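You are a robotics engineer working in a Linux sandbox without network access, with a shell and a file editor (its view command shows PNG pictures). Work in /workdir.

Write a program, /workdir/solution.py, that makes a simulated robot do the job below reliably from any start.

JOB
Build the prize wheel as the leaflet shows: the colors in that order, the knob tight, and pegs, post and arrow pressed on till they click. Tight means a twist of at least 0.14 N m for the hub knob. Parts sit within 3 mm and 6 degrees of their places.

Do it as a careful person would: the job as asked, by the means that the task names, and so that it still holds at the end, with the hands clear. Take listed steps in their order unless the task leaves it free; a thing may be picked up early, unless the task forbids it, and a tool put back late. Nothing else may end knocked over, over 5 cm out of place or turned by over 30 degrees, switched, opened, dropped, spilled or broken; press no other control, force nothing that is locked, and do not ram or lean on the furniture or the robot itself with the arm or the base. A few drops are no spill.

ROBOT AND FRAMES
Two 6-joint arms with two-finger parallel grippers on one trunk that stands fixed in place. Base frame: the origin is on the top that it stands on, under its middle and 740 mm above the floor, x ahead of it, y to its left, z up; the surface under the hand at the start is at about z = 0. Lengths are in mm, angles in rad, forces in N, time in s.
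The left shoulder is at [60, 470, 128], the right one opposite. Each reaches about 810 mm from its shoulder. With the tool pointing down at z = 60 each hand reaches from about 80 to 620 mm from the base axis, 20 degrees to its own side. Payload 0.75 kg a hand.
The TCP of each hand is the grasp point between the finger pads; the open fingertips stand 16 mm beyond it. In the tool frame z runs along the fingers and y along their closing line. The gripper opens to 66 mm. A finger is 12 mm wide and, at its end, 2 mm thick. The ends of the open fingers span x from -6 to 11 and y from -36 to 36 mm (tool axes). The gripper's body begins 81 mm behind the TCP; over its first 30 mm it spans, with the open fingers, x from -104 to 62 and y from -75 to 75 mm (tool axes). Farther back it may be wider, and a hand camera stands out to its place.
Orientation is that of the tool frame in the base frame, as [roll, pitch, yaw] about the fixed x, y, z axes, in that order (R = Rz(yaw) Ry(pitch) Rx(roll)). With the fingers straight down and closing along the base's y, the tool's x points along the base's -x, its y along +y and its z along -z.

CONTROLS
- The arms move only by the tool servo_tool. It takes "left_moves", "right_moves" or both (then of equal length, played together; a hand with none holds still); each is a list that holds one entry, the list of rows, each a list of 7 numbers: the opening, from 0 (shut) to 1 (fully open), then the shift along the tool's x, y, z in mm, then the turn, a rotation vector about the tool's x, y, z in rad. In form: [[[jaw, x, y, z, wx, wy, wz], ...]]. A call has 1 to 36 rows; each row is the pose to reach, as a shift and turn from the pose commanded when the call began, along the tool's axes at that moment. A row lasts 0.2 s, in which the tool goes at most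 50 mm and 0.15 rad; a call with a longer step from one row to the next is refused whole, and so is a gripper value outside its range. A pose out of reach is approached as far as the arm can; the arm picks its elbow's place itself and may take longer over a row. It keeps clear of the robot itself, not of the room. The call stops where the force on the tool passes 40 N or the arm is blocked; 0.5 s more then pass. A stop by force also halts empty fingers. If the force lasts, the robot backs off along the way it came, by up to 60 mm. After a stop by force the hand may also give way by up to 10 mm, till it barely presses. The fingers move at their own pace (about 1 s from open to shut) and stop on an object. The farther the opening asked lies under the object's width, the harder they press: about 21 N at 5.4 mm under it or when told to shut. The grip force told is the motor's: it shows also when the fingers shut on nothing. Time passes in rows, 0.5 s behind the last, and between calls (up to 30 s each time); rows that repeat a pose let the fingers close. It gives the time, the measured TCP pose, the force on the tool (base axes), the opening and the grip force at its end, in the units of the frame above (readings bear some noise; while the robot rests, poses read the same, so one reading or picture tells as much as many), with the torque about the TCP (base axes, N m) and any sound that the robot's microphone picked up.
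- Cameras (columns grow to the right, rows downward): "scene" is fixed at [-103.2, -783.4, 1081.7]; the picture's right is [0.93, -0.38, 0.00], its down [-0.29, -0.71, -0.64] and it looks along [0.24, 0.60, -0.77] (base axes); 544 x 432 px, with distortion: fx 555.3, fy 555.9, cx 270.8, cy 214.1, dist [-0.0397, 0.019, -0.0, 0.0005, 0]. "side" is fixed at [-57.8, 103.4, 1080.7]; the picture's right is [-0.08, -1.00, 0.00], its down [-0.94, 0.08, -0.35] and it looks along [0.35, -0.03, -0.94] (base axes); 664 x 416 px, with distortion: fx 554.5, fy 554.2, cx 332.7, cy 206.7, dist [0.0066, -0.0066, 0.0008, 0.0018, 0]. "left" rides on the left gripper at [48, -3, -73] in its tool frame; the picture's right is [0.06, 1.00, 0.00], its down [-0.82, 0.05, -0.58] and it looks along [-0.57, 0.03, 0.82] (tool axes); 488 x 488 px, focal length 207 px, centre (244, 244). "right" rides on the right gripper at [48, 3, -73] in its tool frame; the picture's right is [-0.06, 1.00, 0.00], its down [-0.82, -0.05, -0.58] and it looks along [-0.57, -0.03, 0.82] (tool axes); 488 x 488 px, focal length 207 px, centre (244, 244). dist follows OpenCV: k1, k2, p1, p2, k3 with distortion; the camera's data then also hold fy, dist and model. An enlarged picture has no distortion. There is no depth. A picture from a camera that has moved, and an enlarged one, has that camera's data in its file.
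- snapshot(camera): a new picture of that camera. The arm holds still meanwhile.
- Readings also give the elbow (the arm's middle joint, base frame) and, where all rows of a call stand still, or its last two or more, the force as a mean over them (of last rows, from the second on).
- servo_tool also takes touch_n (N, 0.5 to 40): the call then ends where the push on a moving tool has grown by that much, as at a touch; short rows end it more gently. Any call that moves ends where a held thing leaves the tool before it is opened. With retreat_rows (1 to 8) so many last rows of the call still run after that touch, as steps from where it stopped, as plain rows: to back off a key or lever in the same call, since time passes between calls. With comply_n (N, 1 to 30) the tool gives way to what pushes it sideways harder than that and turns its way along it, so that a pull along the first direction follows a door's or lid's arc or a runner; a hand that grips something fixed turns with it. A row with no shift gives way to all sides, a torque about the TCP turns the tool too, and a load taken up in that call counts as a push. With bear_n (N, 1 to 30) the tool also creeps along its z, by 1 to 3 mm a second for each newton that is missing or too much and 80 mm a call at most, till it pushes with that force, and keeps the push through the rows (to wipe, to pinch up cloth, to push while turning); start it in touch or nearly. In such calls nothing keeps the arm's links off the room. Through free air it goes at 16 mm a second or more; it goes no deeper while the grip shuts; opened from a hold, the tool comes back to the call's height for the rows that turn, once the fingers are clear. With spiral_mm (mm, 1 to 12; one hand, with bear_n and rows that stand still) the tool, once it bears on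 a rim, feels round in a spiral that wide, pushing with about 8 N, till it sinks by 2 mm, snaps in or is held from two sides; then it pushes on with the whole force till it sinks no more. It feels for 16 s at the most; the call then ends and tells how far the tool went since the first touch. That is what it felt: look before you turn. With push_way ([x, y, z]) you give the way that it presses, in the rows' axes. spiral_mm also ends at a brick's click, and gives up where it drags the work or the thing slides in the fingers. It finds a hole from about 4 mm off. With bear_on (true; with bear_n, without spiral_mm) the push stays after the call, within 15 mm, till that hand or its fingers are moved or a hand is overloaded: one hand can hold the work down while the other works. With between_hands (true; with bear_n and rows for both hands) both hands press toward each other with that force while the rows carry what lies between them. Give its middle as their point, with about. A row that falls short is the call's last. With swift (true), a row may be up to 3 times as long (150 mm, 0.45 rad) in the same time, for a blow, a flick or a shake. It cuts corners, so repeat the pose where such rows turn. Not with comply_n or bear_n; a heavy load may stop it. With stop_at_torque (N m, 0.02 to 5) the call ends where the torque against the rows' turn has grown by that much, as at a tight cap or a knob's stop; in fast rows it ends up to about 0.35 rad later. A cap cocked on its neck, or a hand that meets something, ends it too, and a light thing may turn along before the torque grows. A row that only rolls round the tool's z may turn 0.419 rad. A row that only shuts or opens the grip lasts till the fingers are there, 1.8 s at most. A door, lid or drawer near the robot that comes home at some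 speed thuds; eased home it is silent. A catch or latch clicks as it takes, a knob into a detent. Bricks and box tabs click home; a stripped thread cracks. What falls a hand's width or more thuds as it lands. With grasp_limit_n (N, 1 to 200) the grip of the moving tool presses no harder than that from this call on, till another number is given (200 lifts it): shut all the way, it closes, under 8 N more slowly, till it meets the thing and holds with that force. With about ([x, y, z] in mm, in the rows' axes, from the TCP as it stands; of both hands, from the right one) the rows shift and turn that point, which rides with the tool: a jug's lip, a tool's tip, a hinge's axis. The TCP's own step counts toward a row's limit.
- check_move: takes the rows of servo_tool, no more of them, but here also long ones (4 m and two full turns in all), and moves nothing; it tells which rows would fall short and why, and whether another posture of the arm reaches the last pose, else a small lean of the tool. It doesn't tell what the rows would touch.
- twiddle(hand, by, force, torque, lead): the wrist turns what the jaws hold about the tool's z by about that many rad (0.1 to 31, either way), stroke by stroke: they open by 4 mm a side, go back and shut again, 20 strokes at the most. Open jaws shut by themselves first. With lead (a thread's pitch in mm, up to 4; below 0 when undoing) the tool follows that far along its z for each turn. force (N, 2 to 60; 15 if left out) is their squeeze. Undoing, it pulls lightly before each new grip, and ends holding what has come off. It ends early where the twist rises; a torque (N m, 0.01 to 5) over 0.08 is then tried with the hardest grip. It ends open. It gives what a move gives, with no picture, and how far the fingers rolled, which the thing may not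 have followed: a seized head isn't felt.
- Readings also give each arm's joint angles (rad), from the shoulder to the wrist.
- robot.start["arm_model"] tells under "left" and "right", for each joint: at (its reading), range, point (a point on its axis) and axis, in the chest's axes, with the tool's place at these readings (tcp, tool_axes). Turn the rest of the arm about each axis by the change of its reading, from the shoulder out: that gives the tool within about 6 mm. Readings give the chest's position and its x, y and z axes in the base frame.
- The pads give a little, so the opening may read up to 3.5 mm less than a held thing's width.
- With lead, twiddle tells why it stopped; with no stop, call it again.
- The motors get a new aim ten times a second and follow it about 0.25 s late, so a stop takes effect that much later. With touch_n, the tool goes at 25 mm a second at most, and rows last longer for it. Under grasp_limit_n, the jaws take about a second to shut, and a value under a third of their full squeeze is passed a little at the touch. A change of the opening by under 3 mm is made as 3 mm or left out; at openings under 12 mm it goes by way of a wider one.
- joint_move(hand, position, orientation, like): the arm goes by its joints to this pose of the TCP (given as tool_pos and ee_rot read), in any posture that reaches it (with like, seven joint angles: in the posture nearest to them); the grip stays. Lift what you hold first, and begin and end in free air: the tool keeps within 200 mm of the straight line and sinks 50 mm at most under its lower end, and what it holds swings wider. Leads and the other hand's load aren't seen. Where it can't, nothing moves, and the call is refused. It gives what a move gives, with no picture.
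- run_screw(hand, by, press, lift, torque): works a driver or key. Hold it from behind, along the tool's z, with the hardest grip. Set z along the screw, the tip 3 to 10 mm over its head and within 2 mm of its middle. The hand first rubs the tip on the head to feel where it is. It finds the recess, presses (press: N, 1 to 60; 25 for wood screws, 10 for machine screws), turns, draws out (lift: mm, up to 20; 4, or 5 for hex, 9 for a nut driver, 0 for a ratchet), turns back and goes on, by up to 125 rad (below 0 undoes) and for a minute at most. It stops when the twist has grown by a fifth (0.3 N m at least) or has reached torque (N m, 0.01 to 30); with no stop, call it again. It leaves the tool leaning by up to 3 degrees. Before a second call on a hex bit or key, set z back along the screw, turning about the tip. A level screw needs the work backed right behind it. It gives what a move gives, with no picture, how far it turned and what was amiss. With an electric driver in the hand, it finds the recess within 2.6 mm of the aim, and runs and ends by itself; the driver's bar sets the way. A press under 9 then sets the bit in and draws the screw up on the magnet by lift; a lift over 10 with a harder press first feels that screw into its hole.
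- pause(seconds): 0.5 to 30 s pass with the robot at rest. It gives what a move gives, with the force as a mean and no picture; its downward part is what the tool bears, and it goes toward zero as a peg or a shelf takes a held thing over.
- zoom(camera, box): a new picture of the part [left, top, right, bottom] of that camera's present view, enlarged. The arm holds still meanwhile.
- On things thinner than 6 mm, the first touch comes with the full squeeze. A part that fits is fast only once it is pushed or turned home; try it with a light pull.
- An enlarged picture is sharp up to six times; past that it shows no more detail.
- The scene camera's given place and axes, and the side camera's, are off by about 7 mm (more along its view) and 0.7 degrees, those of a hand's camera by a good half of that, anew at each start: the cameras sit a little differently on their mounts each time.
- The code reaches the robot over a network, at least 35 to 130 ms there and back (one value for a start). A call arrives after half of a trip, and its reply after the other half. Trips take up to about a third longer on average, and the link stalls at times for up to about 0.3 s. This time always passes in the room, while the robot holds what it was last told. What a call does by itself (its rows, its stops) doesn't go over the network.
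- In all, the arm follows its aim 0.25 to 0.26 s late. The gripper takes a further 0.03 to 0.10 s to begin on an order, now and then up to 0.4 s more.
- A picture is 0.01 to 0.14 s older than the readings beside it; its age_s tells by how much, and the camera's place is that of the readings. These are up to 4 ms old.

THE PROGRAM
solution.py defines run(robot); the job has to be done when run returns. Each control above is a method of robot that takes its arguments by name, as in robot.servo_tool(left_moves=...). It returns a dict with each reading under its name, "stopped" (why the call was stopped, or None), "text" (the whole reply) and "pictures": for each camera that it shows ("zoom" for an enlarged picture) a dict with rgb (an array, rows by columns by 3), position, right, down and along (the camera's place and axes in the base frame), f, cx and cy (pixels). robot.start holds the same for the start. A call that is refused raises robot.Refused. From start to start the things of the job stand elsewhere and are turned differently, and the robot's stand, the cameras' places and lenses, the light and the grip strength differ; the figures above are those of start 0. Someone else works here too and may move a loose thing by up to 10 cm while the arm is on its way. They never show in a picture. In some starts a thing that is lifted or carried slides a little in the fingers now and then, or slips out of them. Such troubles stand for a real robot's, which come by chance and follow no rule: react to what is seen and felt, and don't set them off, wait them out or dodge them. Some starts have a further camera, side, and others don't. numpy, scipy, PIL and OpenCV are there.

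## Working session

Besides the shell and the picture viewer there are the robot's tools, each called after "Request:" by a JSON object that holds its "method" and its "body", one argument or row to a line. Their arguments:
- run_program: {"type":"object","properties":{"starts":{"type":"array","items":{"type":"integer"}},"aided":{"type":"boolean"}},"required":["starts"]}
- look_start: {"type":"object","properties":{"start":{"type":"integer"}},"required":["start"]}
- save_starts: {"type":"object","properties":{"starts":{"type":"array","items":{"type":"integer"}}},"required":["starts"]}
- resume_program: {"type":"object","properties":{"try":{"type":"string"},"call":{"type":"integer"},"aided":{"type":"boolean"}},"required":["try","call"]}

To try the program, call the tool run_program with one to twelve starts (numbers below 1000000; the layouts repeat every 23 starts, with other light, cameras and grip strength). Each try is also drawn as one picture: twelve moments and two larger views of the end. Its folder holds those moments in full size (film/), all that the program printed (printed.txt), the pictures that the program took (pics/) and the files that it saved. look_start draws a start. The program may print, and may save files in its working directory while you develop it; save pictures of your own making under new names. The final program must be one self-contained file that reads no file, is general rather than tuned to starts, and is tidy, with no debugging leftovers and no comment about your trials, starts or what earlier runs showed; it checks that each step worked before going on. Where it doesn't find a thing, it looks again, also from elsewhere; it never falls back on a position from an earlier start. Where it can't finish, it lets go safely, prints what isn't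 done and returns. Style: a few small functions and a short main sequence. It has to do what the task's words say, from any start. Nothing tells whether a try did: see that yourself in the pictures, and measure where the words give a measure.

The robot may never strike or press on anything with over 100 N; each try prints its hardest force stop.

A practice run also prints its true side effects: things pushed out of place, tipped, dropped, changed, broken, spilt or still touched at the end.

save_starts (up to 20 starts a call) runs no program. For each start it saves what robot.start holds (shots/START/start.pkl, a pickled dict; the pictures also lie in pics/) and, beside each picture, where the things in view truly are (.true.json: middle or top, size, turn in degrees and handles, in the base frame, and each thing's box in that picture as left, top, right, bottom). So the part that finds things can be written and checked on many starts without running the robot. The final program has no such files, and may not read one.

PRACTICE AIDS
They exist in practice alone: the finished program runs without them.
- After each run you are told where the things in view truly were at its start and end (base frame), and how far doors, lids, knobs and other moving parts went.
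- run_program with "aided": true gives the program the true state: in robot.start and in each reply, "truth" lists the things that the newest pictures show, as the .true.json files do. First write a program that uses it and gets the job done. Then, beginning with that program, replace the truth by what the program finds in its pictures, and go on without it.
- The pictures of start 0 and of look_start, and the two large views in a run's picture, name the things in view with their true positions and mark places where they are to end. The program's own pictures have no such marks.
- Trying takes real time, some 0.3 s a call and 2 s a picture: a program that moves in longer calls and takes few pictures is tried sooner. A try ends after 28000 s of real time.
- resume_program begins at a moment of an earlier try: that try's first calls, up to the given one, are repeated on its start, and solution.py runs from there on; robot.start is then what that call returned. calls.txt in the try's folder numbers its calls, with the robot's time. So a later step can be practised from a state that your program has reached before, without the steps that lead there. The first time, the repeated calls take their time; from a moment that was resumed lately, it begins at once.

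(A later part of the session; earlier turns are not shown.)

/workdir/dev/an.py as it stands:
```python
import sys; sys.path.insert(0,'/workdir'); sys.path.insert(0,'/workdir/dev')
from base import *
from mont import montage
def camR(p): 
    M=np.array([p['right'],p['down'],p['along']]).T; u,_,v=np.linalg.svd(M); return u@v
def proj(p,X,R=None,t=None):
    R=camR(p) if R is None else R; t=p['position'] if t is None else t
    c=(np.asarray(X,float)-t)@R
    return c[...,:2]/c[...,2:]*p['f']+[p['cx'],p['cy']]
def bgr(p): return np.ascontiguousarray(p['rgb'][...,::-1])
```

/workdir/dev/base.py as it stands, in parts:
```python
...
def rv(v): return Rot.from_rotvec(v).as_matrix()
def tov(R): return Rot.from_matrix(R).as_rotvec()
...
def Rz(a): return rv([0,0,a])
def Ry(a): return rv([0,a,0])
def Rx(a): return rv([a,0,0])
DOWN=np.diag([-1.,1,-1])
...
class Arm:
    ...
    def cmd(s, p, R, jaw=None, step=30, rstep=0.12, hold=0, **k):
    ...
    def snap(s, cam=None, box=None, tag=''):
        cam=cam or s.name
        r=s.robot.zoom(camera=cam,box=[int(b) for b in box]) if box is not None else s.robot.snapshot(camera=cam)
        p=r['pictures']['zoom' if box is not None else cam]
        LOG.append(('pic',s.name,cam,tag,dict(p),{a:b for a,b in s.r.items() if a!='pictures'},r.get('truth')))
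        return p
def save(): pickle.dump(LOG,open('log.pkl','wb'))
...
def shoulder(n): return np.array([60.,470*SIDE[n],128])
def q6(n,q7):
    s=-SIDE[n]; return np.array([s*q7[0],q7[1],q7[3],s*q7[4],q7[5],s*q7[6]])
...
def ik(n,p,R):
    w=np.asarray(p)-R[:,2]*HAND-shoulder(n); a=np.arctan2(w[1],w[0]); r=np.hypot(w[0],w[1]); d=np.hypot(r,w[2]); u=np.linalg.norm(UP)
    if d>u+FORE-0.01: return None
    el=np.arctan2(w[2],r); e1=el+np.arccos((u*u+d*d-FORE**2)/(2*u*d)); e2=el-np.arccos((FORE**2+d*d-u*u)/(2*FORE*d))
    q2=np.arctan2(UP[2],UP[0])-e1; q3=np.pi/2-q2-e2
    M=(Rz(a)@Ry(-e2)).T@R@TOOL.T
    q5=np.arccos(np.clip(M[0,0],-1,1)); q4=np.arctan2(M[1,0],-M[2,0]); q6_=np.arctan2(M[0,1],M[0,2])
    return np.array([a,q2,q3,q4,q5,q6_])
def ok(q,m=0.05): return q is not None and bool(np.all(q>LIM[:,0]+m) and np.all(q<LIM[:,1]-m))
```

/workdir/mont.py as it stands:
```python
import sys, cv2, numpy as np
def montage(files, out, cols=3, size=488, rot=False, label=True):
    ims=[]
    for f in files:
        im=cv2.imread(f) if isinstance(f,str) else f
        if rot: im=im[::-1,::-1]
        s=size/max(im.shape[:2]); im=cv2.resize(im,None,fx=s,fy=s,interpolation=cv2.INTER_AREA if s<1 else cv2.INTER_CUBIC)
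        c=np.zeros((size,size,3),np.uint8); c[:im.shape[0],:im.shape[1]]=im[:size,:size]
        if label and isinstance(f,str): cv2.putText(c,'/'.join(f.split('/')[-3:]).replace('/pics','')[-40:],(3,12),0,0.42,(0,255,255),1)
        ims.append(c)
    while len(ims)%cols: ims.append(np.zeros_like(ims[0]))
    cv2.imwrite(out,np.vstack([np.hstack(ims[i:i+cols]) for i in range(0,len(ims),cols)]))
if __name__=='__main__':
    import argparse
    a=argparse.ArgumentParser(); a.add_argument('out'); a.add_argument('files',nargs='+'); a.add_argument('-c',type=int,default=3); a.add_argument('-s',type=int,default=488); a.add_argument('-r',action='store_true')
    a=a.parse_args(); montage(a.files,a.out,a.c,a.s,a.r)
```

```bash
cd /workdir; cat > dev/e2.py <<'EOF'
def look_pose(n,target,dist,yaw,tilt,roll=0,up=0.45):
    Rm=Rz(yaw)@DOWN@Ry(tilt)@Rx(roll)
    d=Rm@Ry(up)@np.array([-0.574,0,0.819])
    return np.array(target,float)-d*dist-Rm@np.array([48,0,-73.]),Rm
def safe(n,p,Rm):
    q=ik(n,p,Rm)
    if not ok(q,0.1) or q[2]<0.3 or q[4]<0.3: return False
    pts=np.array([[x,y,z] for x in(-110,65) for y in(-80,80) for z in (-81,-160)]+[[0,0,16]])@Rm.T+p
    return pts[:,2].min()>25 and np.all(pts[:,0]<540+0.45*pts[:,2]) and p[2]>90 and np.all((pts[:,0]>90)|(abs(pts[:,1])>120))
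def run(robot):
    L,R=Arm(robot,'left'),Arm(robot,'right')
    T={t['name']:t for t in robot.start['truth']}
    rng=np.random.default_rng(1)
    park={'left':[300,420,280],'right':[300,-420,280]}
    R.cmd(park['right'],DOWN)
    for A,names in ((L,['wheel base']*14+['prize wheel disc']*8),(R,['wheel base']*12+['red wedge','blue wedge','yellow wedge','green wedge','orange wedge','purple wedge']*2)):
        for nm in names:
            c=np.array(T[nm]['centre']); c[2]=10
            for k in range(1000):
                az=np.arctan2(*(c-shoulder(A.name))[[1,0]])
                p,Rm=look_pose(A.name,c,rng.uniform(190,300),az+rng.uniform(-2.2,2.2),rng.choice([0,0,0.3,0.6,-0.3]),rng.choice([0,0,0.3,-0.3]))
                if safe(A.name,p,Rm) and abs(ik(A.name,p,Rm)[5]-q6(A.name,A.q)[5])<2.6: break
            else: continue
            r=A.cmd(p,Rm); print(nm,p,'err',A.p-A.cp,np.degrees(tov(A.R@A.cR.T)),A.q,r['stopped'])
            A.snap(tag=nm)
        az=0
        A.cmd(park[A.name],DOWN)
    save()
EOF
cat dev/base.py dev/e2.py > solution.py
cat > dev/edge.py <<'EOF'
from an import *
from scipy import ndimage
class Prism:
    def __init__(s,poly,z0,z1,hole=False,solid=True):
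        s.poly=np.asarray(poly,float); s.z0,s.z1,s.hole,s.solid=z0,z1,hole,solid
        e=np.roll(s.poly,-1,0)-s.poly; s.len=np.hypot(*e.T); s.t=e/s.len[:,None]; s.n=s.t[:,::-1]*[1,-1]
def circle(r,c=(0,0),n=48): a=np.arange(n)*2*np.pi/n; return np.c_[np.cos(a),np.sin(a)]*r/np.cos(np.pi/n)+c
def rect(a,b,c=(0,0)): return np.array([[1,-1],[1,1],[-1,1],[-1,-1]])*[a/2,b/2]+c
def edges(P,eye,step):
    """returns index description: list of (i, frac, z frac, kind)"""
    face=((eye[:2]-P.poly)*P.n).sum(1)>0
    out=[]
    cum=np.r_[0,np.cumsum(P.len)]; n=max(12,int(cum[-1]/step)); sarr=(np.arange(n)+.5)*cum[-1]/n
    i=np.searchsorted(cum,sarr)-1; fr=(sarr-cum[i])/P.len[i]
    small=P.len[i]<0.06*cum[-1]; keep=small|((fr*P.len[i]>step*0.4)&((1-fr)*P.len[i]>step*0.4))
    for a,b,k in zip(i,fr,keep):
        if not k: continue
        if eye[2]>P.z1 or (face[a] and not P.hole): out.append((a,b,1,0))
        if not P.hole and (eye[2]<P.z0 or face[a]): out.append((a,b,0,1))
    if not P.hole:
        m=max(2,int((P.z1-P.z0)/step))
        for a in np.nonzero(face!=np.roll(face,1))[0]:
            for k in range(m): out.append((a,0,(k+.5)/m,2))
    return np.array(out).reshape(-1,4)
def pts(P,E):
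    i=E[:,0].astype(int); xy=P.poly[i]+P.t[i]*(P.len[i]*E[:,1])[:,None]
    X=np.c_[xy,P.z0+E[:,2]*(P.z1-P.z0)]; T=np.c_[P.t[i],np.zeros(len(i))]; T[E[:,3]==2]=[0,0,1]
    return X,T
def hidden(P,eye,X,m=0.3):
    N=np.r_[np.c_[P.n,np.zeros(len(P.n))],[[0,0,1],[0,0,-1]]]; d=np.r_[(P.n*P.poly).sum(1),P.z1,-P.z0]-m
    a=X@N.T-d; b=(eye-X)@N.T
    with np.errstate(divide='ignore',invalid='ignore'): t=-a/b
    lo=np.where(b<0,t,0).max(1); hi=np.where(b>=0,t,1).min(1)
    return np.maximum(lo,0)<np.minimum(hi,1)
def search(img,u,n,rng,K=3):
    s=np.arange(-rng-1,rng+1.01,0.5); t=n[:,::-1]*[1,-1]; prof=0
    for k in (-1,0,1):
        g=(u[:,None]+n[:,None]*s[None,:,None]+t[:,None]*k*1.2-0.5).astype(np.float32)
        prof=prof+cv2.remap(img,g[...,0],g[...,1],cv2.INTER_LINEAR,borderMode=cv2.BORDER_REPLICATE)/3
    g=np.linalg.norm(prof[:,2:]-prof[:,:-2],axis=2); s=s[1:-1]
    pk=(g[:,1:-1]>=g[:,:-2])&(g[:,1:-1]>g[:,2:]); v=np.where(pk,g[:,1:-1],0)
    j=np.argsort(-v,1)[:,:K]; r=np.arange(len(u))[:,None]
    a,b,c=g[r,j],g[r,j+1],g[r,j+2]
    off=s[j+1]+0.25*(a-c)/np.minimum(a-2*b+c,-1e-6)
    return off,v[r,j]
def prep(p): return cv2.GaussianBlur(p['rgb'].astype(np.float32),(0,0),0.6)
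EOF
```

```text
(no output)
```

Request:
{"method": "run_program", "body": {
  "starts": [0,4],
  "aided": true
}}

```text
start 0: the program ran to its end; ended at 132 s after 95 calls; force stops 0; side effects: none; picture: runs/004_start0/film.png
truly, at the start (base frame, mm): wheel base middle [324.0, 51.0, 37.0], turned -95.0 degrees; thrust bearing middle [53.0, 115.0, 6.0], turned -16.0 degrees; prize wheel disc middle [381.0, 354.0, 15.0], turned -94.0 degrees; red wedge middle [137.0, -272.0, 7.0], turned 130.0 degrees; blue wedge middle [369.0, -173.0, 7.0], turned 117.0 degrees; yellow wedge middle [282.0, -290.0, 7.0], turned 101.0 degrees; purple wedge middle [434.0, -289.0, 7.0], turned -62.0 degrees; orange wedge middle [476.0, -113.0, 7.0], turned -95.0 degrees; green wedge middle [130.0, -76.0, 7.0], turned 77.0 degrees; wheel peg middle [195.0, 186.0, 7.0], turned 112.0 degrees; wheel peg middle [123.0, 103.0, 7.0], turned 83.0 degrees; wheel peg middle [486.0, -13.0, 7.0], turned 56.0 degrees; wheel peg middle [366.0, 213.0, 7.0], turned 80.0 degrees; wheel peg middle [520.0, 87.0, 7.0], turned -51.0 degrees; wheel peg middle [491.0, 35.0, 7.0], turned 142.0 degrees; hub knob middle [117.0, 287.0, 11.0], turned -166.0 degrees
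truly, at the end (base frame, mm): wheel base middle [324.0, 51.0, 37.0], turned -95.0 degrees; thrust bearing middle [53.0, 115.0, 6.0], turned -16.0 degrees; prize wheel disc middle [381.0, 354.0, 15.0], turned -94.0 degrees; red wedge middle [137.0, -272.0, 7.0], turned 130.0 degrees; blue wedge middle [369.0, -173.0, 7.0], turned 117.0 degrees; yellow wedge middle [282.0, -290.0, 7.0], turned 101.0 degrees; purple wedge middle [434.0, -289.0, 7.0], turned -62.0 degrees; orange wedge middle [476.0, -113.0, 7.0], turned -95.0 degrees; green wedge middle [130.0, -76.0, 7.0], turned 77.0 degrees; wheel peg middle [195.0, 186.0, 7.0], turned 112.0 degrees; wheel peg middle [123.0, 103.0, 7.0], turned 83.0 degrees; wheel peg middle [486.0, -13.0, 7.0], turned 56.0 degrees; wheel peg middle [366.0, 213.0, 7.0], turned 80.0 degrees; wheel peg middle [520.0, 87.0, 7.0], turned -51.0 degrees; wheel peg middle [491.0, 35.0, 7.0], turned 142.0 degrees; hub knob middle [117.0, 287.0, 11.0], turned -166.0 degrees
.83 198.69] err [ 0.37  0.63 -9.19] [-1.22  0.25  0.12] [0.98 0.27 0.   1.39 0.19 1.12 0.26] None
wheel base [387.11 -52.71 184.81] err [-2.01  0.21  3.99] [ 0.41 -0.45  0.6 ] [0.7  0.52 0.   1.08 0.6  1.47 1.67] None
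wheel base [327.47 -14.82 223.07] err [  3.03   0.62 -13.47] [-1.11  1.03 -0.49] [0.97 0.47 0.   0.99 0.19 1.47 0.92] None
wheel base [290.48  31.   168.62] err [ 0.32 -1.5   8.88] [ 0.96 -0.17 -0.59] [ 1.2   0.52  0.    1.03 -0.19  1.35  0.69] None
wheel base [270.5   20.61 208.78] err [  1.7    0.49 -17.78] [-1.82  0.66 -0.22] [ 1.23  0.5   0.    1.01 -0.19  1.44 -0.88] None
wheel base [307.73  14.78 127.24] err [-2.53  1.02  8.66] [ 0.95 -0.63  0.07] [ 1.05  0.48  0.    1.23  0.16  1.16 -2.14] None
wheel base [251.18  21.18 192.37] err [-0.68 -2.28  3.33] [ 0.28 -0.25  0.31] [ 1.32  0.39  0.    1.2  -0.34  1.29  0.18] None
wheel base [310.48   0.08 178.63] err [-0.98  2.02 -3.33] [-0.45 -0.12  0.46] [1.07 0.42 0.   1.19 0.03 1.24 1.46] None
red wedge [ 164.61 -190.21  110.05] err [ 2.79  1.31 -5.15] [-0.13 -0.03 -0.39] [ 1.22  0.29  0.    1.72 -0.01  1.73 -0.02] None
blue wedge [ 429.   -186.33  192.44] err [-1.9  -1.67  1.36] [0.72 0.08 0.42] [0.56 0.53 0.   0.95 0.23 1.87 0.81] None
yellow wedge [ 341.49 -345.36   99.26] err [ 0.81  2.46 -5.36] [0.56 1.2  0.44] [0.13 0.19 0.   1.92 0.46 1.48 0.72] None
green wedge [ 161.53 -133.54  170.13] err [ 0.07 -3.36 -5.73] [-0.72  0.81 -0.31] [ 1.09 -0.17  0.    2.04  0.38  1.06 -0.28] None
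orange wedge [ 417.49 -140.09  218.42] err [-5.19 -2.41  3.38] [ 0.89  0.26 -0.2 ] [ 0.79  0.22  0.    1.33 -0.09  1.3  -1.21] None
purple wedge [ 476.41 -329.34  207.85] err [-1.21  0.54  1.35] [ 0.62 -0.19 -0.1 ] [ 0.21  0.39  0.    1.13  0.26  1.78 -2.13] None
red wedge [ 132.75 -263.06  171.19] err [ 1.65  1.96 -2.19] [ 0.42 -0.22 -0.24] [ 1.23 -0.44  0.    2.2  -0.    1.38 -0.78] None
blue wedge [ 381.63 -167.81  148.06] err [-3.13  1.21  2.04] [ 0.67 -0.03  0.66] [0.76 0.29 0.   1.45 0.01 1.4  0.35] None
yellow wedge [ 401.5  -305.06  182.77] err [-0.9   0.26  0.23] [ 1.04 -0.29  0.35] [0.32 0.42 0.   1.25 0.28 2.   0.48] None
green wedge [ 229.44 -132.57  169.89] err [ 2.36 -0.83 -6.49] [-0.47  0.66  0.26] [0.81 0.15 0.   1.71 0.58 1.48 1.2 ] None
orange wedge [ 455.2  -200.    210.47] err [-3.6  -2.    2.03] [ 0.21  0.58 -0.21] [ 0.47  0.2   0.    1.42  0.34  1.26 -0.16] None
purple wedge [ 417.61 -252.44  124.96] err [1.49 2.74 7.44] [ 1.8  -0.5   0.29] [ 0.74  0.23  0.    1.66 -0.42  1.27  0.96] None

start 4: the program ran to its end; ended at 141 s after 95 calls; force stops 0; side effects: none; picture: runs/004_start4/film.png
truly, at the start (base frame, mm): wheel base middle [340.0, 47.0, 37.0], turned -90.0 degrees; thrust bearing middle [114.0, 198.0, 6.0], turned -34.0 degrees; prize wheel disc middle [481.0, 421.0, 15.0], turned -63.0 degrees; red wedge middle [126.0, -304.0, 7.0], turned 180.0 degrees; blue wedge middle [415.0, -174.0, 7.0], turned -135.0 degrees; yellow wedge middle [83.0, -79.0, 7.0], turned 93.0 degrees; purple wedge middle [252.0, -341.0, 7.0], turned -177.0 degrees; orange wedge middle [291.0, -191.0, 7.0], turned -87.0 degrees; green wedge middle [542.0, -285.0, 7.0], turned -135.0 degrees; wheel peg middle [308.0, 404.0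, 7.0], turned -43.0 degrees; wheel peg middle [269.0, 283.0, 7.0], turned -106.0 degrees; wheel peg middle [181.0, -10.0, 7.0], turned -32.0 degrees; wheel peg middle [341.0, -118.0, 7.0], turned -75.0 degrees; wheel peg middle [235.0, 223.0, 7.0], turned 86.0 degrees; wheel peg middle [227.0, 1.0, 7.0], turned -83.0 degrees; hub knob middle [94.0, 276.0, 11.0], turned -82.0 degrees
truly, at the end (base frame, mm): wheel base middle [340.0, 47.0, 37.0], turned -90.0 degrees; thrust bearing middle [114.0, 198.0, 6.0], turned -34.0 degrees; prize wheel disc middle [481.0, 421.0, 15.0], turned -63.0 degrees; red wedge middle [126.0, -304.0, 7.0], turned 180.0 degrees; blue wedge middle [415.0, -174.0, 7.0], turned -135.0 degrees; yellow wedge middle [83.0, -79.0, 7.0], turned 93.0 degrees; purple wedge middle [252.0, -341.0, 7.0], turned -177.0 degrees; orange wedge middle [291.0, -191.0, 7.0], turned -87.0 degrees; green wedge middle [542.0, -285.0, 7.0], turned -135.0 degrees; wheel peg middle [308.0, 404.0, 7.0], turned -43.0 degrees; wheel peg middle [269.0, 283.0, 7.0], turned -106.0 degrees; wheel peg middle [181.0, -10.0, 7.0], turned -32.0 degrees; wheel peg middle [341.0, -118.0, 7.0], turned -75.0 degrees; wheel peg middle [235.0, 223.0, 7.0], turned 86.0 degrees; wheel peg middle [227.0, 1.0, 7.0], turned -83.0 degrees; hub knob middle [94.0, 276.0, 11.0], turned -82.0 degrees
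 [-1.43  1.17 -0.57] [0.94 0.49 0.   0.96 0.18 1.48 0.93] None
wheel base [305.95  27.93 168.62] err [ 0.45 -0.03  8.28] [ 0.75 -0.04 -0.43] [ 1.18  0.55  0.    0.98 -0.18  1.37  0.69] None
wheel base [285.68  18.08 208.78] err [  1.52   0.72 -18.78] [-2.23  0.66 -0.44] [ 1.21  0.52  0.    0.97 -0.19  1.46 -0.88] None
wheel base [322.75  11.24 127.24] err [-0.85  0.96  7.66] [ 0.52 -0.82 -0.02] [ 1.02  0.5   0.    1.2   0.15  1.17 -2.13] None
wheel base [266.39  19.18 192.37] err [ 1.21 -1.78  2.93] [ 0.04 -0.22  0.37] [ 1.29  0.41  0.    1.17 -0.34  1.3   0.17] None
wheel base [325.09  -3.53 178.63] err [  0.01   2.43 -10.13] [-1.27  0.32  0.7 ] [1.04 0.45 0.   1.16 0.03 1.25 1.46] None
wheel base [351.79 -17.54 170.13] err [-1.89 -0.56 -0.43] [-0.53 -0.   -0.02] [ 0.9   0.42  0.    1.23  0.3   1.2  -0.08] None
wheel base [295.02   0.8  218.42] err [  1.08   1.6  -16.12] [-1.9   0.95 -0.22] [ 1.15  0.43  0.    1.07 -0.1   1.39 -1.23] None
red wedge [ 184.52 -305.1   207.85] err [-0.22  4.2   0.25] [ 0.25 -0.    0.08] [ 0.74 -0.36  0.    2.04  0.21  1.68 -2.39] None
blue wedge [ 415.6  -164.12  171.19] err [-1.9  -1.08  2.41] [ 0.42  0.24 -0.02] [ 0.71  0.38  0.    1.23  0.01  1.53 -0.81] None
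yellow wedge [ 188.36 -123.57  169.89] err [ 4.64 -0.43 -6.79] [-1.05  0.26  0.25] [0.91 0.14 0.   1.73 0.57 1.48 1.2 ] None
green wedge [ 493.17 -359.95  210.47] err [-3.97 -0.15  0.13] [0.6  0.57 0.07] [ 0.1   0.1   0.    1.56  0.36  1.23 -0.2 ] None
orange wedge [ 260.9  -164.56  124.96] err [ 0.6  -1.24  3.04] [ 0.26 -0.15 -0.18] [ 1.21  0.08  0.    1.88 -0.45  1.25  1.04] None
purple wedge [ 304.41 -370.2   181.86] err [-1.71  1.5  -5.46] [0.31 0.74 0.24] [ 0.24 -0.15  0.    1.95  0.21  1.58  0.72] None
red wedge [  63.99 -320.82  217.68] err [ 1.41 -0.58 -1.98] [-0.03 -0.52 -0.56] [ 1.95 -0.73  0.    2.25 -0.31  1.66  0.09] None
blue wedge [ 409.08 -154.53  131.04] err [-1.98 -0.57  1.76] [-0.05 -0.22  0.74] [ 0.85  0.51  0.    1.19 -0.26  1.6   2.12] None
yellow wedge [150.19 -87.08 137.26] err [ 3.61  1.88 -3.86] [-0.39 -0.45 -0.31] [1.13 0.2  0.   1.69 0.41 1.36 0.52] None
green wedge [ 518.44 -406.14  161.76] err [-4.84  2.04  1.14] [0.6  0.2  0.58] [-0.13  0.3   0.    1.54  0.7   1.33  1.05] None
orange wedge [ 324.43 -140.47  205.67] err [ 0.47 -1.53  4.83] [ 0.52  0.16 -0.13] [ 0.91  0.43  0.    1.05 -0.03  1.95  1.44] None
purple wedge [ 264.03 -348.17  145.92] err [ 2.47  3.97 -0.82] [-0.06  0.64 -0.03] [ 0.54 -0.34  0.    2.2   0.01  1.29  1.08] None
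```

```bash
cd /workdir; ls runs; head -50 runs/004*/printed.txt
```

```text
002_start0
003_start0
004_start0
004_start4
==> runs/004_start0/printed.txt <==
wheel base [328.75  57.98 180.13] err [0.15 4.32 0.07] [0.31 0.04 0.01] [0.99 0.47 0.   1.06 0.   1.61 1.96] None
wheel base [303.44  83.73 122.31] err [ 0.96 -0.23 -9.21] [1.08 0.93 0.85] [ 1.07  0.17  0.    1.8  -0.21  0.81  1.26] None
wheel base [335.26  54.   160.36] err [-1.46  1.3   1.64] [ 0.04 -0.52 -0.46] [ 0.99  0.5   0.    1.07 -0.01  1.56  1.24] None
wheel base [281.79  57.48 140.54] err [  2.81  -0.08 -10.54] [1.32 0.18 0.4 ] [ 1.15  0.27  0.    1.57 -0.22  1.1  -0.82] None
wheel base [292.31  19.55 148.53] err [0.09 2.05 1.27] [-0.05 -0.26 -0.11] [ 1.21  0.56  0.    1.05 -0.3   1.57  0.14] None
wheel base [325.75 115.69 219.2 ] err [ 1.15 -2.59 -8.9 ] [ 1.36  0.66 -0.42] [0.84 0.16 0.   1.46 0.21 1.34 0.79] None
wheel base [288.38  77.77 148.16] err [ 1.22 -0.27  0.14] [0.06 0.05 0.52] [ 1.06  0.16  0.    1.67 -0.05  1.02 -1.41] None
wheel base [311.88  65.75 128.51] err [-2.88  2.95  0.79] [ 0.28 -0.17 -0.53] [ 1.03  0.23  0.    1.63 -0.06  0.99  0.17] None
wheel base [274.11  69.87 180.95] err [ -0.11   2.03 -15.45] [1.9  0.77 0.51] [ 1.16  0.19  0.    1.56 -0.2   1.2  -0.85] None
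wheel base [260.02  54.9  167.55] err [-0.02  3.1   0.95] [ 0.02 -0.03 -0.33] [ 1.28  0.21  0.    1.55 -0.4   1.21  0.47] None
wheel base [322.75  92.35 134.78] err [ 0.75 -1.25 -9.78] [ 1.45  0.6  -0.7 ] [0.93 0.22 0.   1.66 0.08 1.   1.28] None
wheel base [325.81  52.37 218.08] err [-0.11  1.83  1.32] [-0.3  -0.23 -0.04] [1.   0.51 0.   0.87 0.   1.76 1.65] None
wheel base [277.23  27.36 195.53] err [ 0.27 -0.06  4.17] [-0.26  0.32 -0.05] [ 1.23  0.51  0.    0.96 -0.29  1.7   1.66] None
wheel base [284.42  23.35 139.92] err [ 0.38 -0.85  5.28] [-0.64 -0.05  0.68] [ 1.27  0.53  0.    1.13 -0.41  1.52  0.96] None
prize wheel disc [380.86 353.57 229.2 ] err [-1.76  1.43 -5.  ] [-0.09  0.67  0.16] [ 0.34 -0.06  0.    1.66  0.01  1.56 -1.54] None
prize wheel disc [468.13 363.47 202.72] err [-1.53 -0.17 -0.32] [-0.51  0.2  -0.28] [ 0.19  0.51  0.    0.98  0.15  2.05 -0.41] None
prize wheel disc [440.17 342.3  111.94] err [ 0.63 -0.2  -0.34] [-0.7   0.45 -0.31] [ 0.33  0.48  0.    1.33 -0.01  1.75  0.69] None
prize wheel disc [322.72 370.06 205.21] err [ 1.08 -0.86 -2.11] [-0.48  1.01  0.17] [ 0.39 -0.43  0.    2.1  -0.04  1.19  1.75] None
prize wheel disc [361.41 332.38 148.8 ] err [-2.11  2.02  1.  ] [-0.83  0.11  0.42] [ 0.6  -0.1   0.    1.98 -0.3   1.23  1.54] None
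prize wheel disc [262.04 306.73 169.92] err [ 54.06  14.07 -13.02] [ 37.19  22.63 -85.92] [ 0.7  -0.35  0.    2.22 -0.3   1.02  3.05] None
prize wheel disc [385.42 355.51 203.31] err [-69.12 -34.41 -46.31] [-19.67 -16.09 107.1 ] [ 0.7  -0.36  0.    2.22 -0.31  1.01  3.06] None
prize wheel disc [397.44 294.51 209.41] err [-38.44  57.09 -25.11] [-21.01 -16.16 107.09] [ 0.32 -0.23  0.    1.98  0.1   1.21  2.4 ] None
wheel base [314.74  18.4  158.28] err [-1.14 -2.9   3.82] [ 0.14 -0.36 -0.4 ] [ 1.07  0.47  0.    1.15  0.07  1.22 -0.23] None
wheel base [306.2   14.13 126.59] err [  0.6    0.17 -12.99] [-1.35  0.41 -0.09] [ 1.15  0.43  0.    1.4  -0.15  0.94  1.13] None
wheel base [304.89  -0.36 200.34] err [-1.49 -0.64 -7.54] [-0.87  0.29  0.11] [ 1.08  0.41  0.    1.15  0.04  1.3  -0.14] None
wheel base [302.69  35.5  143.11] err [ 0.11 -2.1   5.69] [ 0.16 -0.17  0.17] [ 1.18  0.55  0.    1.07 -0.16  1.27  0.57] None
wheel base [313.93 -30.83 198.69] err [ 0.37  0.63 -9.19] [-1.22  0.25  0.12] [0.98 0.27 0.   1.39 0.19 1.12 0.26] None
wheel base [387.11 -52.71 184.81] err [-2.01  0.21  3.99] [ 0.41 -0.45  0.6 ] [0.7  0.52 0.   1.08 0.6  1.47 1.67] None
wheel base [327.47 -14.82 223.07] err [  3.03   0.62 -13.47] [-1.11  1.03 -0.49] [0.97 0.47 0.   0.99 0.19 1.47 0.92] None
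wheel base [290.48  31.   168.62] err [ 0.32 -1.5   8.88] [ 0.96 -0.17 -0.59] [ 1.2   0.52  0.    1.03 -0.19  1.35  0.69] None
wheel base [270.5   20.61 208.78] err [  1.7    0.49 -17.78] [-1.82  0.66 -0.22] [ 1.23  0.5   0.    1.01 -0.19  1.44 -0.88] None
wheel base [307.73  14.78 127.24] err [-2.53  1.02  8.66] [ 0.95 -0.63  0.07] [ 1.05  0.48  0.    1.23  0.16  1.16 -2.14] None
wheel base [251.18  21.18 192.37] err [-0.68 -2.28  3.33] [ 0.28 -0.25  0.31] [ 1.32  0.39  0.    1.2  -0.34  1.29  0.18] None
wheel base [310.48   0.08 178.63] err [-0.98  2.02 -3.33] [-0.45 -0.12  0.46] [1.07 0.42 0.   1.19 0.03 1.24 1.46] None
red wedge [ 164.61 -190.21  110.05] err [ 2.79  1.31 -5.15] [-0.13 -0.03 -0.39] [ 1.22  0.29  0.    1.72 -0.01  1.73 -0.02] None
blue wedge [ 429.   -186.33  192.44] err [-1.9  -1.67  1.36] [0.72 0.08 0.42] [0.56 0.53 0.   0.95 0.23 1.87 0.81] None
yellow wedge [ 341.49 -345.36   99.26] err [ 0.81  2.46 -5.36] [0.56 1.2  0.44] [0.13 0.19 0.   1.92 0.46 1.48 0.72] None
green wedge [ 161.53 -133.54  170.13] err [ 0.07 -3.36 -5.73] [-0.72  0.81 -0.31] [ 1.09 -0.17  0.    2.04  0.38  1.06 -0.28] None
orange wedge [ 417.49 -140.09  218.42] err [-5.19 -2.41  3.38] [ 0.89  0.26 -0.2 ] [ 0.79  0.22  0.    1.33 -0.09  1.3  -1.21] None
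purple wedge [ 476.41 -329.34  207.85] err [-1.21  0.54  1.35] [ 0.62 -0.19 -0.1 ] [ 0.21  0.39  0.    1.13  0.26  1.78 -2.13] None
red wedge [ 132.75 -263.06  171.19] err [ 1.65  1.96 -2.19] [ 0.42 -0.22 -0.24] [ 1.23 -0.44  0.    2.2  -0.    1.38 -0.78] None
blue wedge [ 381.63 -167.81  148.06] err [-3.13  1.21  2.04] [ 0.67 -0.03  0.66] [0.76 0.29 0.   1.45 0.01 1.4  0.35] None
yellow wedge [ 401.5  -305.06  182.77] err [-0.9   0.26  0.23] [ 1.04 -0.29  0.35] [0.32 0.42 0.   1.25 0.28 2.   0.48] None
green wedge [ 229.44 -132.57  169.89] err [ 2.36 -0.83 -6.49] [-0.47  0.66  0.26] [0.81 0.15 0.   1.71 0.58 1.48 1.2 ] None
orange wedge [ 455.2  -200.    210.47] err [-3.6  -2.    2.03] [ 0.21  0.58 -0.21] [ 0.47  0.2   0.    1.42  0.34  1.26 -0.16] None
purple wedge [ 417.61 -252.44  124.96] err [1.49 2.74 7.44] [ 1.8  -0.5   0.29] [ 0.74  0.23  0.    1.66 -0.42  1.27  0.96] None

==> runs/004_start4/printed.txt <==
wheel base [344.59  54.08 180.13] err [-0.69  4.72  4.47] [ 0.05  0.08 -0.14] [0.97 0.52 0.   0.96 0.   1.66 1.96] None
wheel base [318.71  79.26 122.31] err [ 0.09 -0.66 -9.61] [1.08 0.78 0.83] [ 1.05  0.2   0.    1.75 -0.21  0.82  1.26] None
wheel base [351.19  50.26 160.36] err [-0.89  1.64  3.84] [-0.58 -0.59 -0.31] [ 0.96  0.55  0.    0.99 -0.    1.59  1.24] None
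wheel base [297.66  52.53 140.54] err [  1.94   0.17 -10.64] [1.42 0.41 0.43] [ 1.13  0.31  0.    1.51 -0.21  1.12 -0.83] None
wheel base [309.02  14.85 148.53] err [0.38 1.65 4.17] [-0.15 -0.32 -0.25] [ 1.18  0.61  0.    0.95 -0.3   1.62  0.12] None
wheel base [340.3  111.71 219.2 ] err [ 0.3  -1.51 -8.6 ] [ 1.    0.51 -0.5 ] [0.82 0.19 0.   1.41 0.2  1.34 0.79] None
wheel base [303.79  72.96 148.16] err [ 0.41 -0.16  1.44] [0.15 0.12 0.55] [ 1.04  0.2   0.    1.61 -0.05  1.04 -1.42] None
wheel base [327.55  61.47 128.51] err [-1.85  1.33  4.19] [-0.12 -0.13 -0.24] [ 1.01  0.27  0.    1.56 -0.05  1.01  0.17] None
wheel base [289.7   64.75 180.95] err [  0.9    1.15 -13.65] [1.55 0.66 0.59] [ 1.13  0.23  0.    1.5  -0.2   1.21 -0.85] None
wheel base [275.95  49.46 167.55] err [0.45 3.44 2.95] [-0.4  -0.33 -0.42] [ 1.25  0.25  0.    1.5  -0.4   1.22  0.46] None
wheel base [337.83  88.31 134.78] err [ 0.77 -1.61 -9.38] [ 1.23  0.67 -0.67] [0.91 0.26 0.   1.6  0.08 1.02 1.29] None
wheel base [341.77  48.41 218.08] err [-1.17  1.59  2.32] [-0.81 -0.13 -0.23] [0.98 0.56 0.   0.77 0.01 1.79 1.65] None
wheel base [293.77  22.32 195.53] err [-1.37  0.08  2.17] [-0.11  0.27  0.19] [ 1.21  0.56  0.    0.87 -0.29  1.74  1.66] None
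wheel base [301.05  18.47 139.92] err [0.25 0.23 7.28] [-0.9  -0.45  0.67] [ 1.24  0.57  0.    1.06 -0.42  1.55  0.94] None
prize wheel disc [480.96 420.55 229.2 ] err [-1.96 -0.25 -1.1 ] [-0.7  -0.15  0.06] [ 0.11  0.21  0.    1.29  0.01  1.63 -1.54] None
prize wheel disc [376.02 347.76 169.92] err [ 2.48  0.74 -4.42] [-0.38  1.02  0.51] [ 0.71 -0.15  0.    2.1  -0.7   1.13 -1.13] None
prize wheel disc [483.48 359.98 189.6 ] err [-2.68 -0.08  0.4 ] [-0.4  -0.1  -0.45] [ 0.38  0.33  0.    1.27 -0.27  1.65 -1.17] None
prize wheel disc [484.95 423.48 203.31] err [  1.35  -0.48 -12.01] [-0.46  1.67 -0.55] [0.1  0.26 0.   1.35 0.01 1.56 0.65] None
prize wheel disc [510.62 366.85 209.41] err [-2.02  0.45  2.29] [-1.17  0.12  0.01] [ 0.31  0.53  0.    0.89 -0.21  1.93  0.72] None
prize wheel disc [447.21 418.42 158.28] err [ 2.39 -0.52 -7.48] [-0.49  1.57  0.2 ] [ 0.16 -0.02  0.    1.88 -0.07  1.01  0.27] None
prize wheel disc [480.96 421.11 232.72] err [-1.16  1.29 -1.22] [-1.03 -0.01  0.58] [ 0.1   0.22  0.    1.28  0.02  1.65 -1.13] None
prize wheel disc [440.25 424.95 126.59] err [ 0.65 -0.65 -5.79] [-0.46  1.73 -0.38] [ 0.04 -0.07  0.    2.08  0.21  0.78 -1.22] None
wheel base [319.49  -3.82 200.34] err [-0.59 -4.08 -1.24] [-0.33 -0.2  -0.24] [ 1.05  0.4   0.    1.14  0.04  1.31 -0.14] None
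wheel base [318.27  32.09 143.11] err [-0.67 -1.69  3.39] [-0.22 -0.22  0.26] [ 1.15  0.57  0.    1.04 -0.17  1.28  0.57] None
wheel base [327.69 -34.52 198.69] err [ -2.39   3.82 -13.69] [-1.6   0.37  0.11] [0.96 0.3  0.   1.37 0.18 1.13 0.28] None
wheel base [400.25 -58.4  184.81] err [-0.75 -0.1   1.59] [-0.06 -0.23  0.62] [0.67 0.54 0.   1.04 0.59 1.48 1.68] None
wheel base [341.67 -18.89 223.07] err [  3.33   1.49 -15.67] [-1.43  1.17 -0.57] [0.94 0.49 0.   0.96 0.18 1.48 0.93] None
wheel base [305.95  27.93 168.62] err [ 0.45 -0.03  8.28] [ 0.75 -0.04 -0.43] [ 1.18  0.55  0.    0.98 -0.18  1.37  0.69] None
wheel base [285.68  18.08 208.78] err [  1.52   0.72 -18.78] [-2.23  0.66 -0.44] [ 1.21  0.52  0.    0.97 -0.19  1.46 -0.88] None
wheel base [322.75  11.24 127.24] err [-0.85  0.96  7.66] [ 0.52 -0.82 -0.02] [ 1.02  0.5   0.    1.2   0.15  1.17 -2.13] None
wheel base [266.39  19.18 192.37] err [ 1.21 -1.78  2.93] [ 0.04 -0.22  0.37] [ 1.29  0.41  0.    1.17 -0.34  1.3   0.17] None
wheel base [325.09  -3.53 178.63] err [  0.01   2.43 -10.13] [-1.27  0.32  0.7 ] [1.04 0.45 0.   1.16 0.03 1.25 1.46] None
wheel base [351.79 -17.54 170.13] err [-1.89 -0.56 -0.43] [-0.53 -0.   -0.02] [ 0.9   0.42  0.    1.23  0.3   1.2  -0.08] None
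wheel base [295.02   0.8  218.42] err [  1.08   1.6  -16.12] [-1.9   0.95 -0.22] [ 1.15  0.43  0.    1.07 -0.1   1.39 -1.23] None
red wedge [ 184.52 -305.1   207.85] err [-0.22  4.2   0.25] [ 0.25 -0.    0.08] [ 0.74 -0.36  0.    2.04  0.21  1.68 -2.39] None
blue wedge [ 415.6  -164.12  171.19] err [-1.9  -1.08  2.41] [ 0.42  0.24 -0.02] [ 0.71  0.38  0.    1.23  0.01  1.53 -0.81] None
yellow wedge [ 188.36 -123.57  169.89] err [ 4.64 -0.43 -6.79] [-1.05  0.26  0.25] [0.91 0.14 0.   1.73 0.57 1.48 1.2 ] None
green wedge [ 493.17 -359.95  210.47] err [-3.97 -0.15  0.13] [0.6  0.57 0.07] [ 0.1   0.1   0.    1.56  0.36  1.23 -0.2 ] None
orange wedge [ 260.9  -164.56  124.96] err [ 0.6  -1.24  3.04] [ 0.26 -0.15 -0.18] [ 1.21  0.08  0.    1.88 -0.45  1.25  1.04] None
purple wedge [ 304.41 -370.2   181.86] err [-1.71  1.5  -5.46] [0.31 0.74 0.24] [ 0.24 -0.15  0.    1.95  0.21  1.58  0.72] None
red wedge [  63.99 -320.82  217.68] err [ 1.41 -0.58 -1.98] [-0.03 -0.52 -0.56] [ 1.95 -0.73  0.    2.25 -0.31  1.66  0.09] None
blue wedge [ 409.08 -154.53  131.04] err [-1.98 -0.57  1.76] [-0.05 -0.22  0.74] [ 0.85  0.51  0.    1.19 -0.26  1.6   2.12] None
yellow wedge [150.19 -87.08 137.26] err [ 3.61  1.88 -3.86] [-0.39 -0.45 -0.31] [1.13 0.2  0.   1.69 0.41 1.36 0.52] None
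green wedge [ 518.44 -406.14  161.76] err [-4.84  2.04  1.14] [0.6  0.2  0.58] [-0.13  0.3   0.    1.54  0.7   1.33  1.05] None
orange wedge [ 324.43 -140.47  205.67] err [ 0.47 -1.53  4.83] [ 0.52  0.16 -0.13] [ 0.91  0.43  0.    1.05 -0.03  1.95  1.44] None
purple wedge [ 264.03 -348.17  145.92] err [ 2.47  3.97 -0.82] [-0.06  0.64 -0.03] [ 0.54 -0.34  0.    2.2   0.01  1.29  1.08] None
```

```bash
cd /workdir; cat > dev/ba.py <<'EOF'
from edge import *
import json, sys
from scipy.optimize import least_squares
from scipy.sparse import lil_matrix
def wedge_poly(Ro,ri,g,n=12):
    a=np.pi/6-np.arcsin(g/Ro); A=np.linspace(-a,a,n+1); hw=ri*np.tan(np.pi/6)-g/np.cos(np.pi/6)
    P=np.r_[[[ri,-hw]],np.c_[np.cos(A),np.sin(A)]*Ro,[[ri,hw]]]
    return P
G0=dict(bl=245,bw=170,bh=15,Ro=85,ri=34,g=2.5,wh=14,dr=102,dh=10,ax=-37,ar=4,ah=73)
def models(G):
    w=wedge_poly(G['Ro'],G['ri'],G['g'])-[(G['Ro']+G['ri'])/2,0]
    return {'base':[Prism(rect(G['bl'],G['bw']),0,G['bh'])],'wedge':[Prism(w,0,G['wh'])],'disc':[Prism(circle(G['dr'],n=96),0,G['dh'])]}
def load(run):
    L=pickle.load(open(run+'/log.pkl','rb')); pics=[l for l in L if l[0]=='pic']
    masks={}
    for n in ('left','right'):
        a=np.array([l[4]['rgb'].max(2) for l in pics if l[2]==n and l[4]['f']<208])
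        if len(a): masks[n]=cv2.dilate((np.percentile(a,85,axis=0)<75).astype(np.uint8),np.ones((7,7),np.uint8))
    return pics,masks
def objs_of(truth):
    O=[]
    for t in truth:
        k={'wheel base':'base','prize wheel disc':'disc'}.get(t['name'],'wedge' if 'wedge' in t['name'] else None)
        if k: O.append([k,np.array([*t['centre'][:2],np.radians(t['yaw'])+(np.pi/2 if k=='wedge' else 0)])])
    return O
def world(o,X,T): R=Rz(o[2]); return X@R.T+[o[0],o[1],0],T@R.T
def measure(p,img,mask,Rc,tc,O,M,rng):
    out=[]
    for oi,(k,o) in enumerate(O):
        eye=Rz(o[2]).T@(tc-[o[0],o[1],0]); dist=np.linalg.norm(eye)
        if dist>520 or (([o[0],o[1],0]-tc)@Rc)[2]<30: continue
        for pi,P in enumerate(M[k]):
            E=edges(P,eye,max(4,dist/p['f']*6)); 
            E=E[(E[:,3]==0)] if k!='disc' else E[E[:,3]==0]
            X,T=pts(P,E)
            face=((eye[:2]-P.poly)*P.n).sum(1)>0
            if k=='base':
                E=edges(P,eye,max(4,dist/p['f']*6)); E=E[~((E[:,3]==0)&face[E[:,0].astype(int)])]; X,T=pts(P,E)
            X,T=world(o,X,T); u=proj(p,X,Rc,tc); t=proj(p,X+T*.1,Rc,tc)-u; t/=np.linalg.norm(t,axis=1)[:,None]; n=t[:,::-1]*[1,-1]
            v=(u>4).all(1)&(u<483).all(1)&(((X-tc)@Rc)[:,2]>20); v[v]=mask[u[v,1].astype(int),u[v,0].astype(int)]==0
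            if v.sum()<3: continue
            off,g=search(img,u[v],n[v],rng,1); good=g[:,0]>8
            out.append((oi,pi,E[v][good],(u[v]+n[v]*off)[good],n[v][good]))
    return out
def resid(p,Rc,tc,O,M,ms):
    return np.concatenate([((proj(p,world(O[oi][1],*pts(M[O[oi][0]][pi],E))[0],Rc,tc)-u)*n).sum(1) for oi,pi,E,u,n in ms]+[np.zeros(0)])
def cam(p,x): return camR(p)@rv(x[:3]/200), p['position']+camR(p)@x[3:]
def fitcam(p,img,mask,O,M,x,rngs):
    for rng in rngs:
        ms=measure(p,img,mask,*cam(p,x),O,M,rng)
        x0=x.copy()
        s=least_squares(lambda x:np.r_[resid(p,*cam(p,x),O,M,ms),(x-x0)*0.15],x,loss='cauchy',f_scale=max(0.4,rng/6)); x=s.x
    r=resid(p,*cam(p,x),O,M,ms)
    return x,(abs(r)<0.8).sum(),len(r)
def draw(p,Rc,tc,O,M,k=2):
    im=cv2.resize(bgr(p),None,fx=k,fy=k,interpolation=cv2.INTER_CUBIC)
    for kk,o in O:
        eye=Rz(o[2]).T@(tc-[o[0],o[1],0])
        for P in M[kk]:
            X=world(o,*pts(P,edges(P,eye,3)))[0]; X=X[((X-tc)@Rc)[:,2]>10]
            for u in proj(p,X,Rc,tc)*k:
                if abs(u).max()<3000: cv2.circle(im,(int(u[0]),int(u[1])),1,(0,255,0),-1)
    return im
if __name__=='__main__':
    run=sys.argv[1]; pics,masks=load(run); O=objs_of(pics[0][6]); M=models(G0); G=dict(G0)
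    imgs=[prep(l[4]) for l in pics]; X=[None]*len(pics)
    for n in ('left','right'):
        idx=[i for i,l in enumerate(pics) if l[2]==n]; best=[]
        for i in idx[:4]:
            c=[fitcam(pics[i][4],imgs[i],masks[n],O[:1],M,np.array([a,b,0,0,0,0.]),(14,8,4,2)) for a in(-10,0,10) for b in (-10,0,10)]
            best.append(max(c,key=lambda c:c[1]))
        x0=np.median([b[0] for b in best],0); print(n,x0)
        if n=='right':
            for k,(kind,o) in enumerate(O):
                if kind=='wedge':
                    sc=[sum(fitcam(pics[i][4],imgs[i],masks[n],[[kind,o+[0,0,f]]],M,x0,(8,4,2))[1] for i in idx[-12:]) for f in (0,np.pi)]
                    o[2]+=np.pi*np.argmax(sc); print('flip',sc)
        for i in idx: X[i]=x0
    for i,l in enumerate(pics):
        X[i],a,b=fitcam(l[4],imgs[i],masks[l[2]],O,M,X[i],(12,8,5,3,2)); print(i,X[i],a,b)
    pickle.dump((X,O),open(run+'/init.pkl','wb'))
    montage([draw(pics[i][4],*cam(pics[i][4],X[i]),O,M) for i in (0,3,15,24,34,38)],'tmp/a.png',3,600)
EOF
time python3 dev/ba.py runs/004_start4
```

```text
left [ 2.16 -7.18  7.48  1.31 -4.22  6.04]
right [-3.2   4.51 -2.48 -0.83  1.77 -4.57]
flip [np.int64(31), np.int64(73)]
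flip [np.int64(70), np.int64(169)]
flip [np.int64(31), np.int64(84)]
flip [np.int64(42), np.int64(117)]
flip [np.int64(77), np.int64(192)]
flip [np.int64(42), np.int64(73)]
0 [ 4.14 -7.1  10.13  2.52 -3.46  6.19] 130 131
1 [ 0.64 -8.29  5.43  2.64 -5.18  5.12] 97 111
2 [  3.03 -10.97   6.69   4.02  -4.07   6.17] 106 106
3 [-5.43 -7.72  6.43 -1.39 -4.41  8.02] 131 139
4 [ -2.39 -12.18   6.18   0.7   -6.18   6.9 ] 122 122
5 [  0.1  -12.17   5.48   4.16  -5.3    5.72] 118 120
6 [-5.63 -3.91  8.03 -2.53 -3.82  8.25] 150 160
7 [-2.89 -9.22  5.36 -0.13 -5.94  6.25] 117 128
8 [-5.6  -8.    6.68 -1.19 -3.9   8.16] 139 141
9 [-1.69 -5.55  7.12 -8.05 -7.3   4.54] 90 105
10 [ 2.3  -7.99  6.17  1.2  -3.38  5.87] 106 121
11 [ 4.91 -9.76  8.78  4.43 -2.16  7.01] 108 109
12 [ 5.3  -8.75  8.5   4.04 -2.95  6.56] 96 107
13 [ 2.62 -9.87  7.61 -0.07 -5.31  6.05] 106 110
14 [-45.73  -5.31  38.63 -18.59 -72.21 -23.04] 45 54
15 [  3.91 -17.24   6.34  10.07   8.78  -0.03] 58 87
16 [ 1.61 -5.76  9.26 -4.25  5.29 -7.45] 61 94
17 [  0.51 -11.72   6.71   3.01  -4.55   7.18] 83 85
18 [  1.78 -10.9    6.05   2.43  -4.1    8.6 ] 75 76
19 [-0.84 -8.55  5.22  0.5  -3.58  7.34] 82 83
20 [-4.97 -7.55  8.82 -0.21 -4.36  8.86] 74 74
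21 [-3.58 -5.53  7.25  1.03 -4.19  6.96] 83 86
22 [-4.3   3.08 -3.38 -0.67  1.6  -4.9 ] 78 78
23 [-3.11  4.7  -1.93 -0.37  2.68 -4.68] 92 92
24 [-2.95  4.7  -2.42 -1.83  2.61 -4.33] 95 96
25 [-1.36  3.8  -2.69 -0.24 -0.05 -5.34] 132 136
26 [-2.46  4.25 -2.54  0.83  1.55 -5.34] 114 114
27 [-2.69  3.05 -2.68  2.77  2.85 -5.39] 93 97
28 [-3.82  1.14 -3.91 -1.64  2.74 -4.9 ] 83 83
29 [-1.03  1.52 -4.26 -3.63  2.33 -5.17] 98 98
30 [-4.52  3.1  -2.92  0.51  2.36 -5.18] 71 78
31 [-1.17  4.51 -2.39  0.67  1.12 -5.92] 107 108
32 [-3.66  3.99 -3.12 -1.43  1.6  -4.51] 90 90
33 [-2.91  0.51 -4.35 -1.55  2.85 -4.81] 84 84
34 [-1.45  1.87 -3.66 -3.36  0.75 -6.11] 46 48
35 [-0.8   3.3  -3.56 -3.01  5.74 -4.12] 100 112
36 [-2.69  1.78 -2.92  2.69 -0.27 -5.34] 74 101
37 [-3.89  4.98 -2.26 -4.6  -0.34 -4.7 ] 34 35
38 [-4.8   3.98 -2.85  1.5   0.24 -5.32] 82 109
39 [-2.26  5.6  -2.39 -3.46  1.63 -3.61] 64 74
40 [-5.72  2.27 -2.42 -0.67  1.77 -4.4 ] 79 82
41 [ 6.39 -6.51 -4.88 10.23  6.92  1.77] 52 74
42 [-1.81  4.32 -3.15  0.53  3.33 -4.32] 97 124
43 [-4.19  5.56 -2.36 -4.31 -0.68 -7.85] 33 34
44 [-2.19  4.22 -1.49 -1.12  0.22 -6.13] 95 112
45 [-1.47  5.66 -1.26 -2.18  1.83 -5.01] 71 74
real	0m17.720s
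user	0m17.020s
sys	0m0.573s
```

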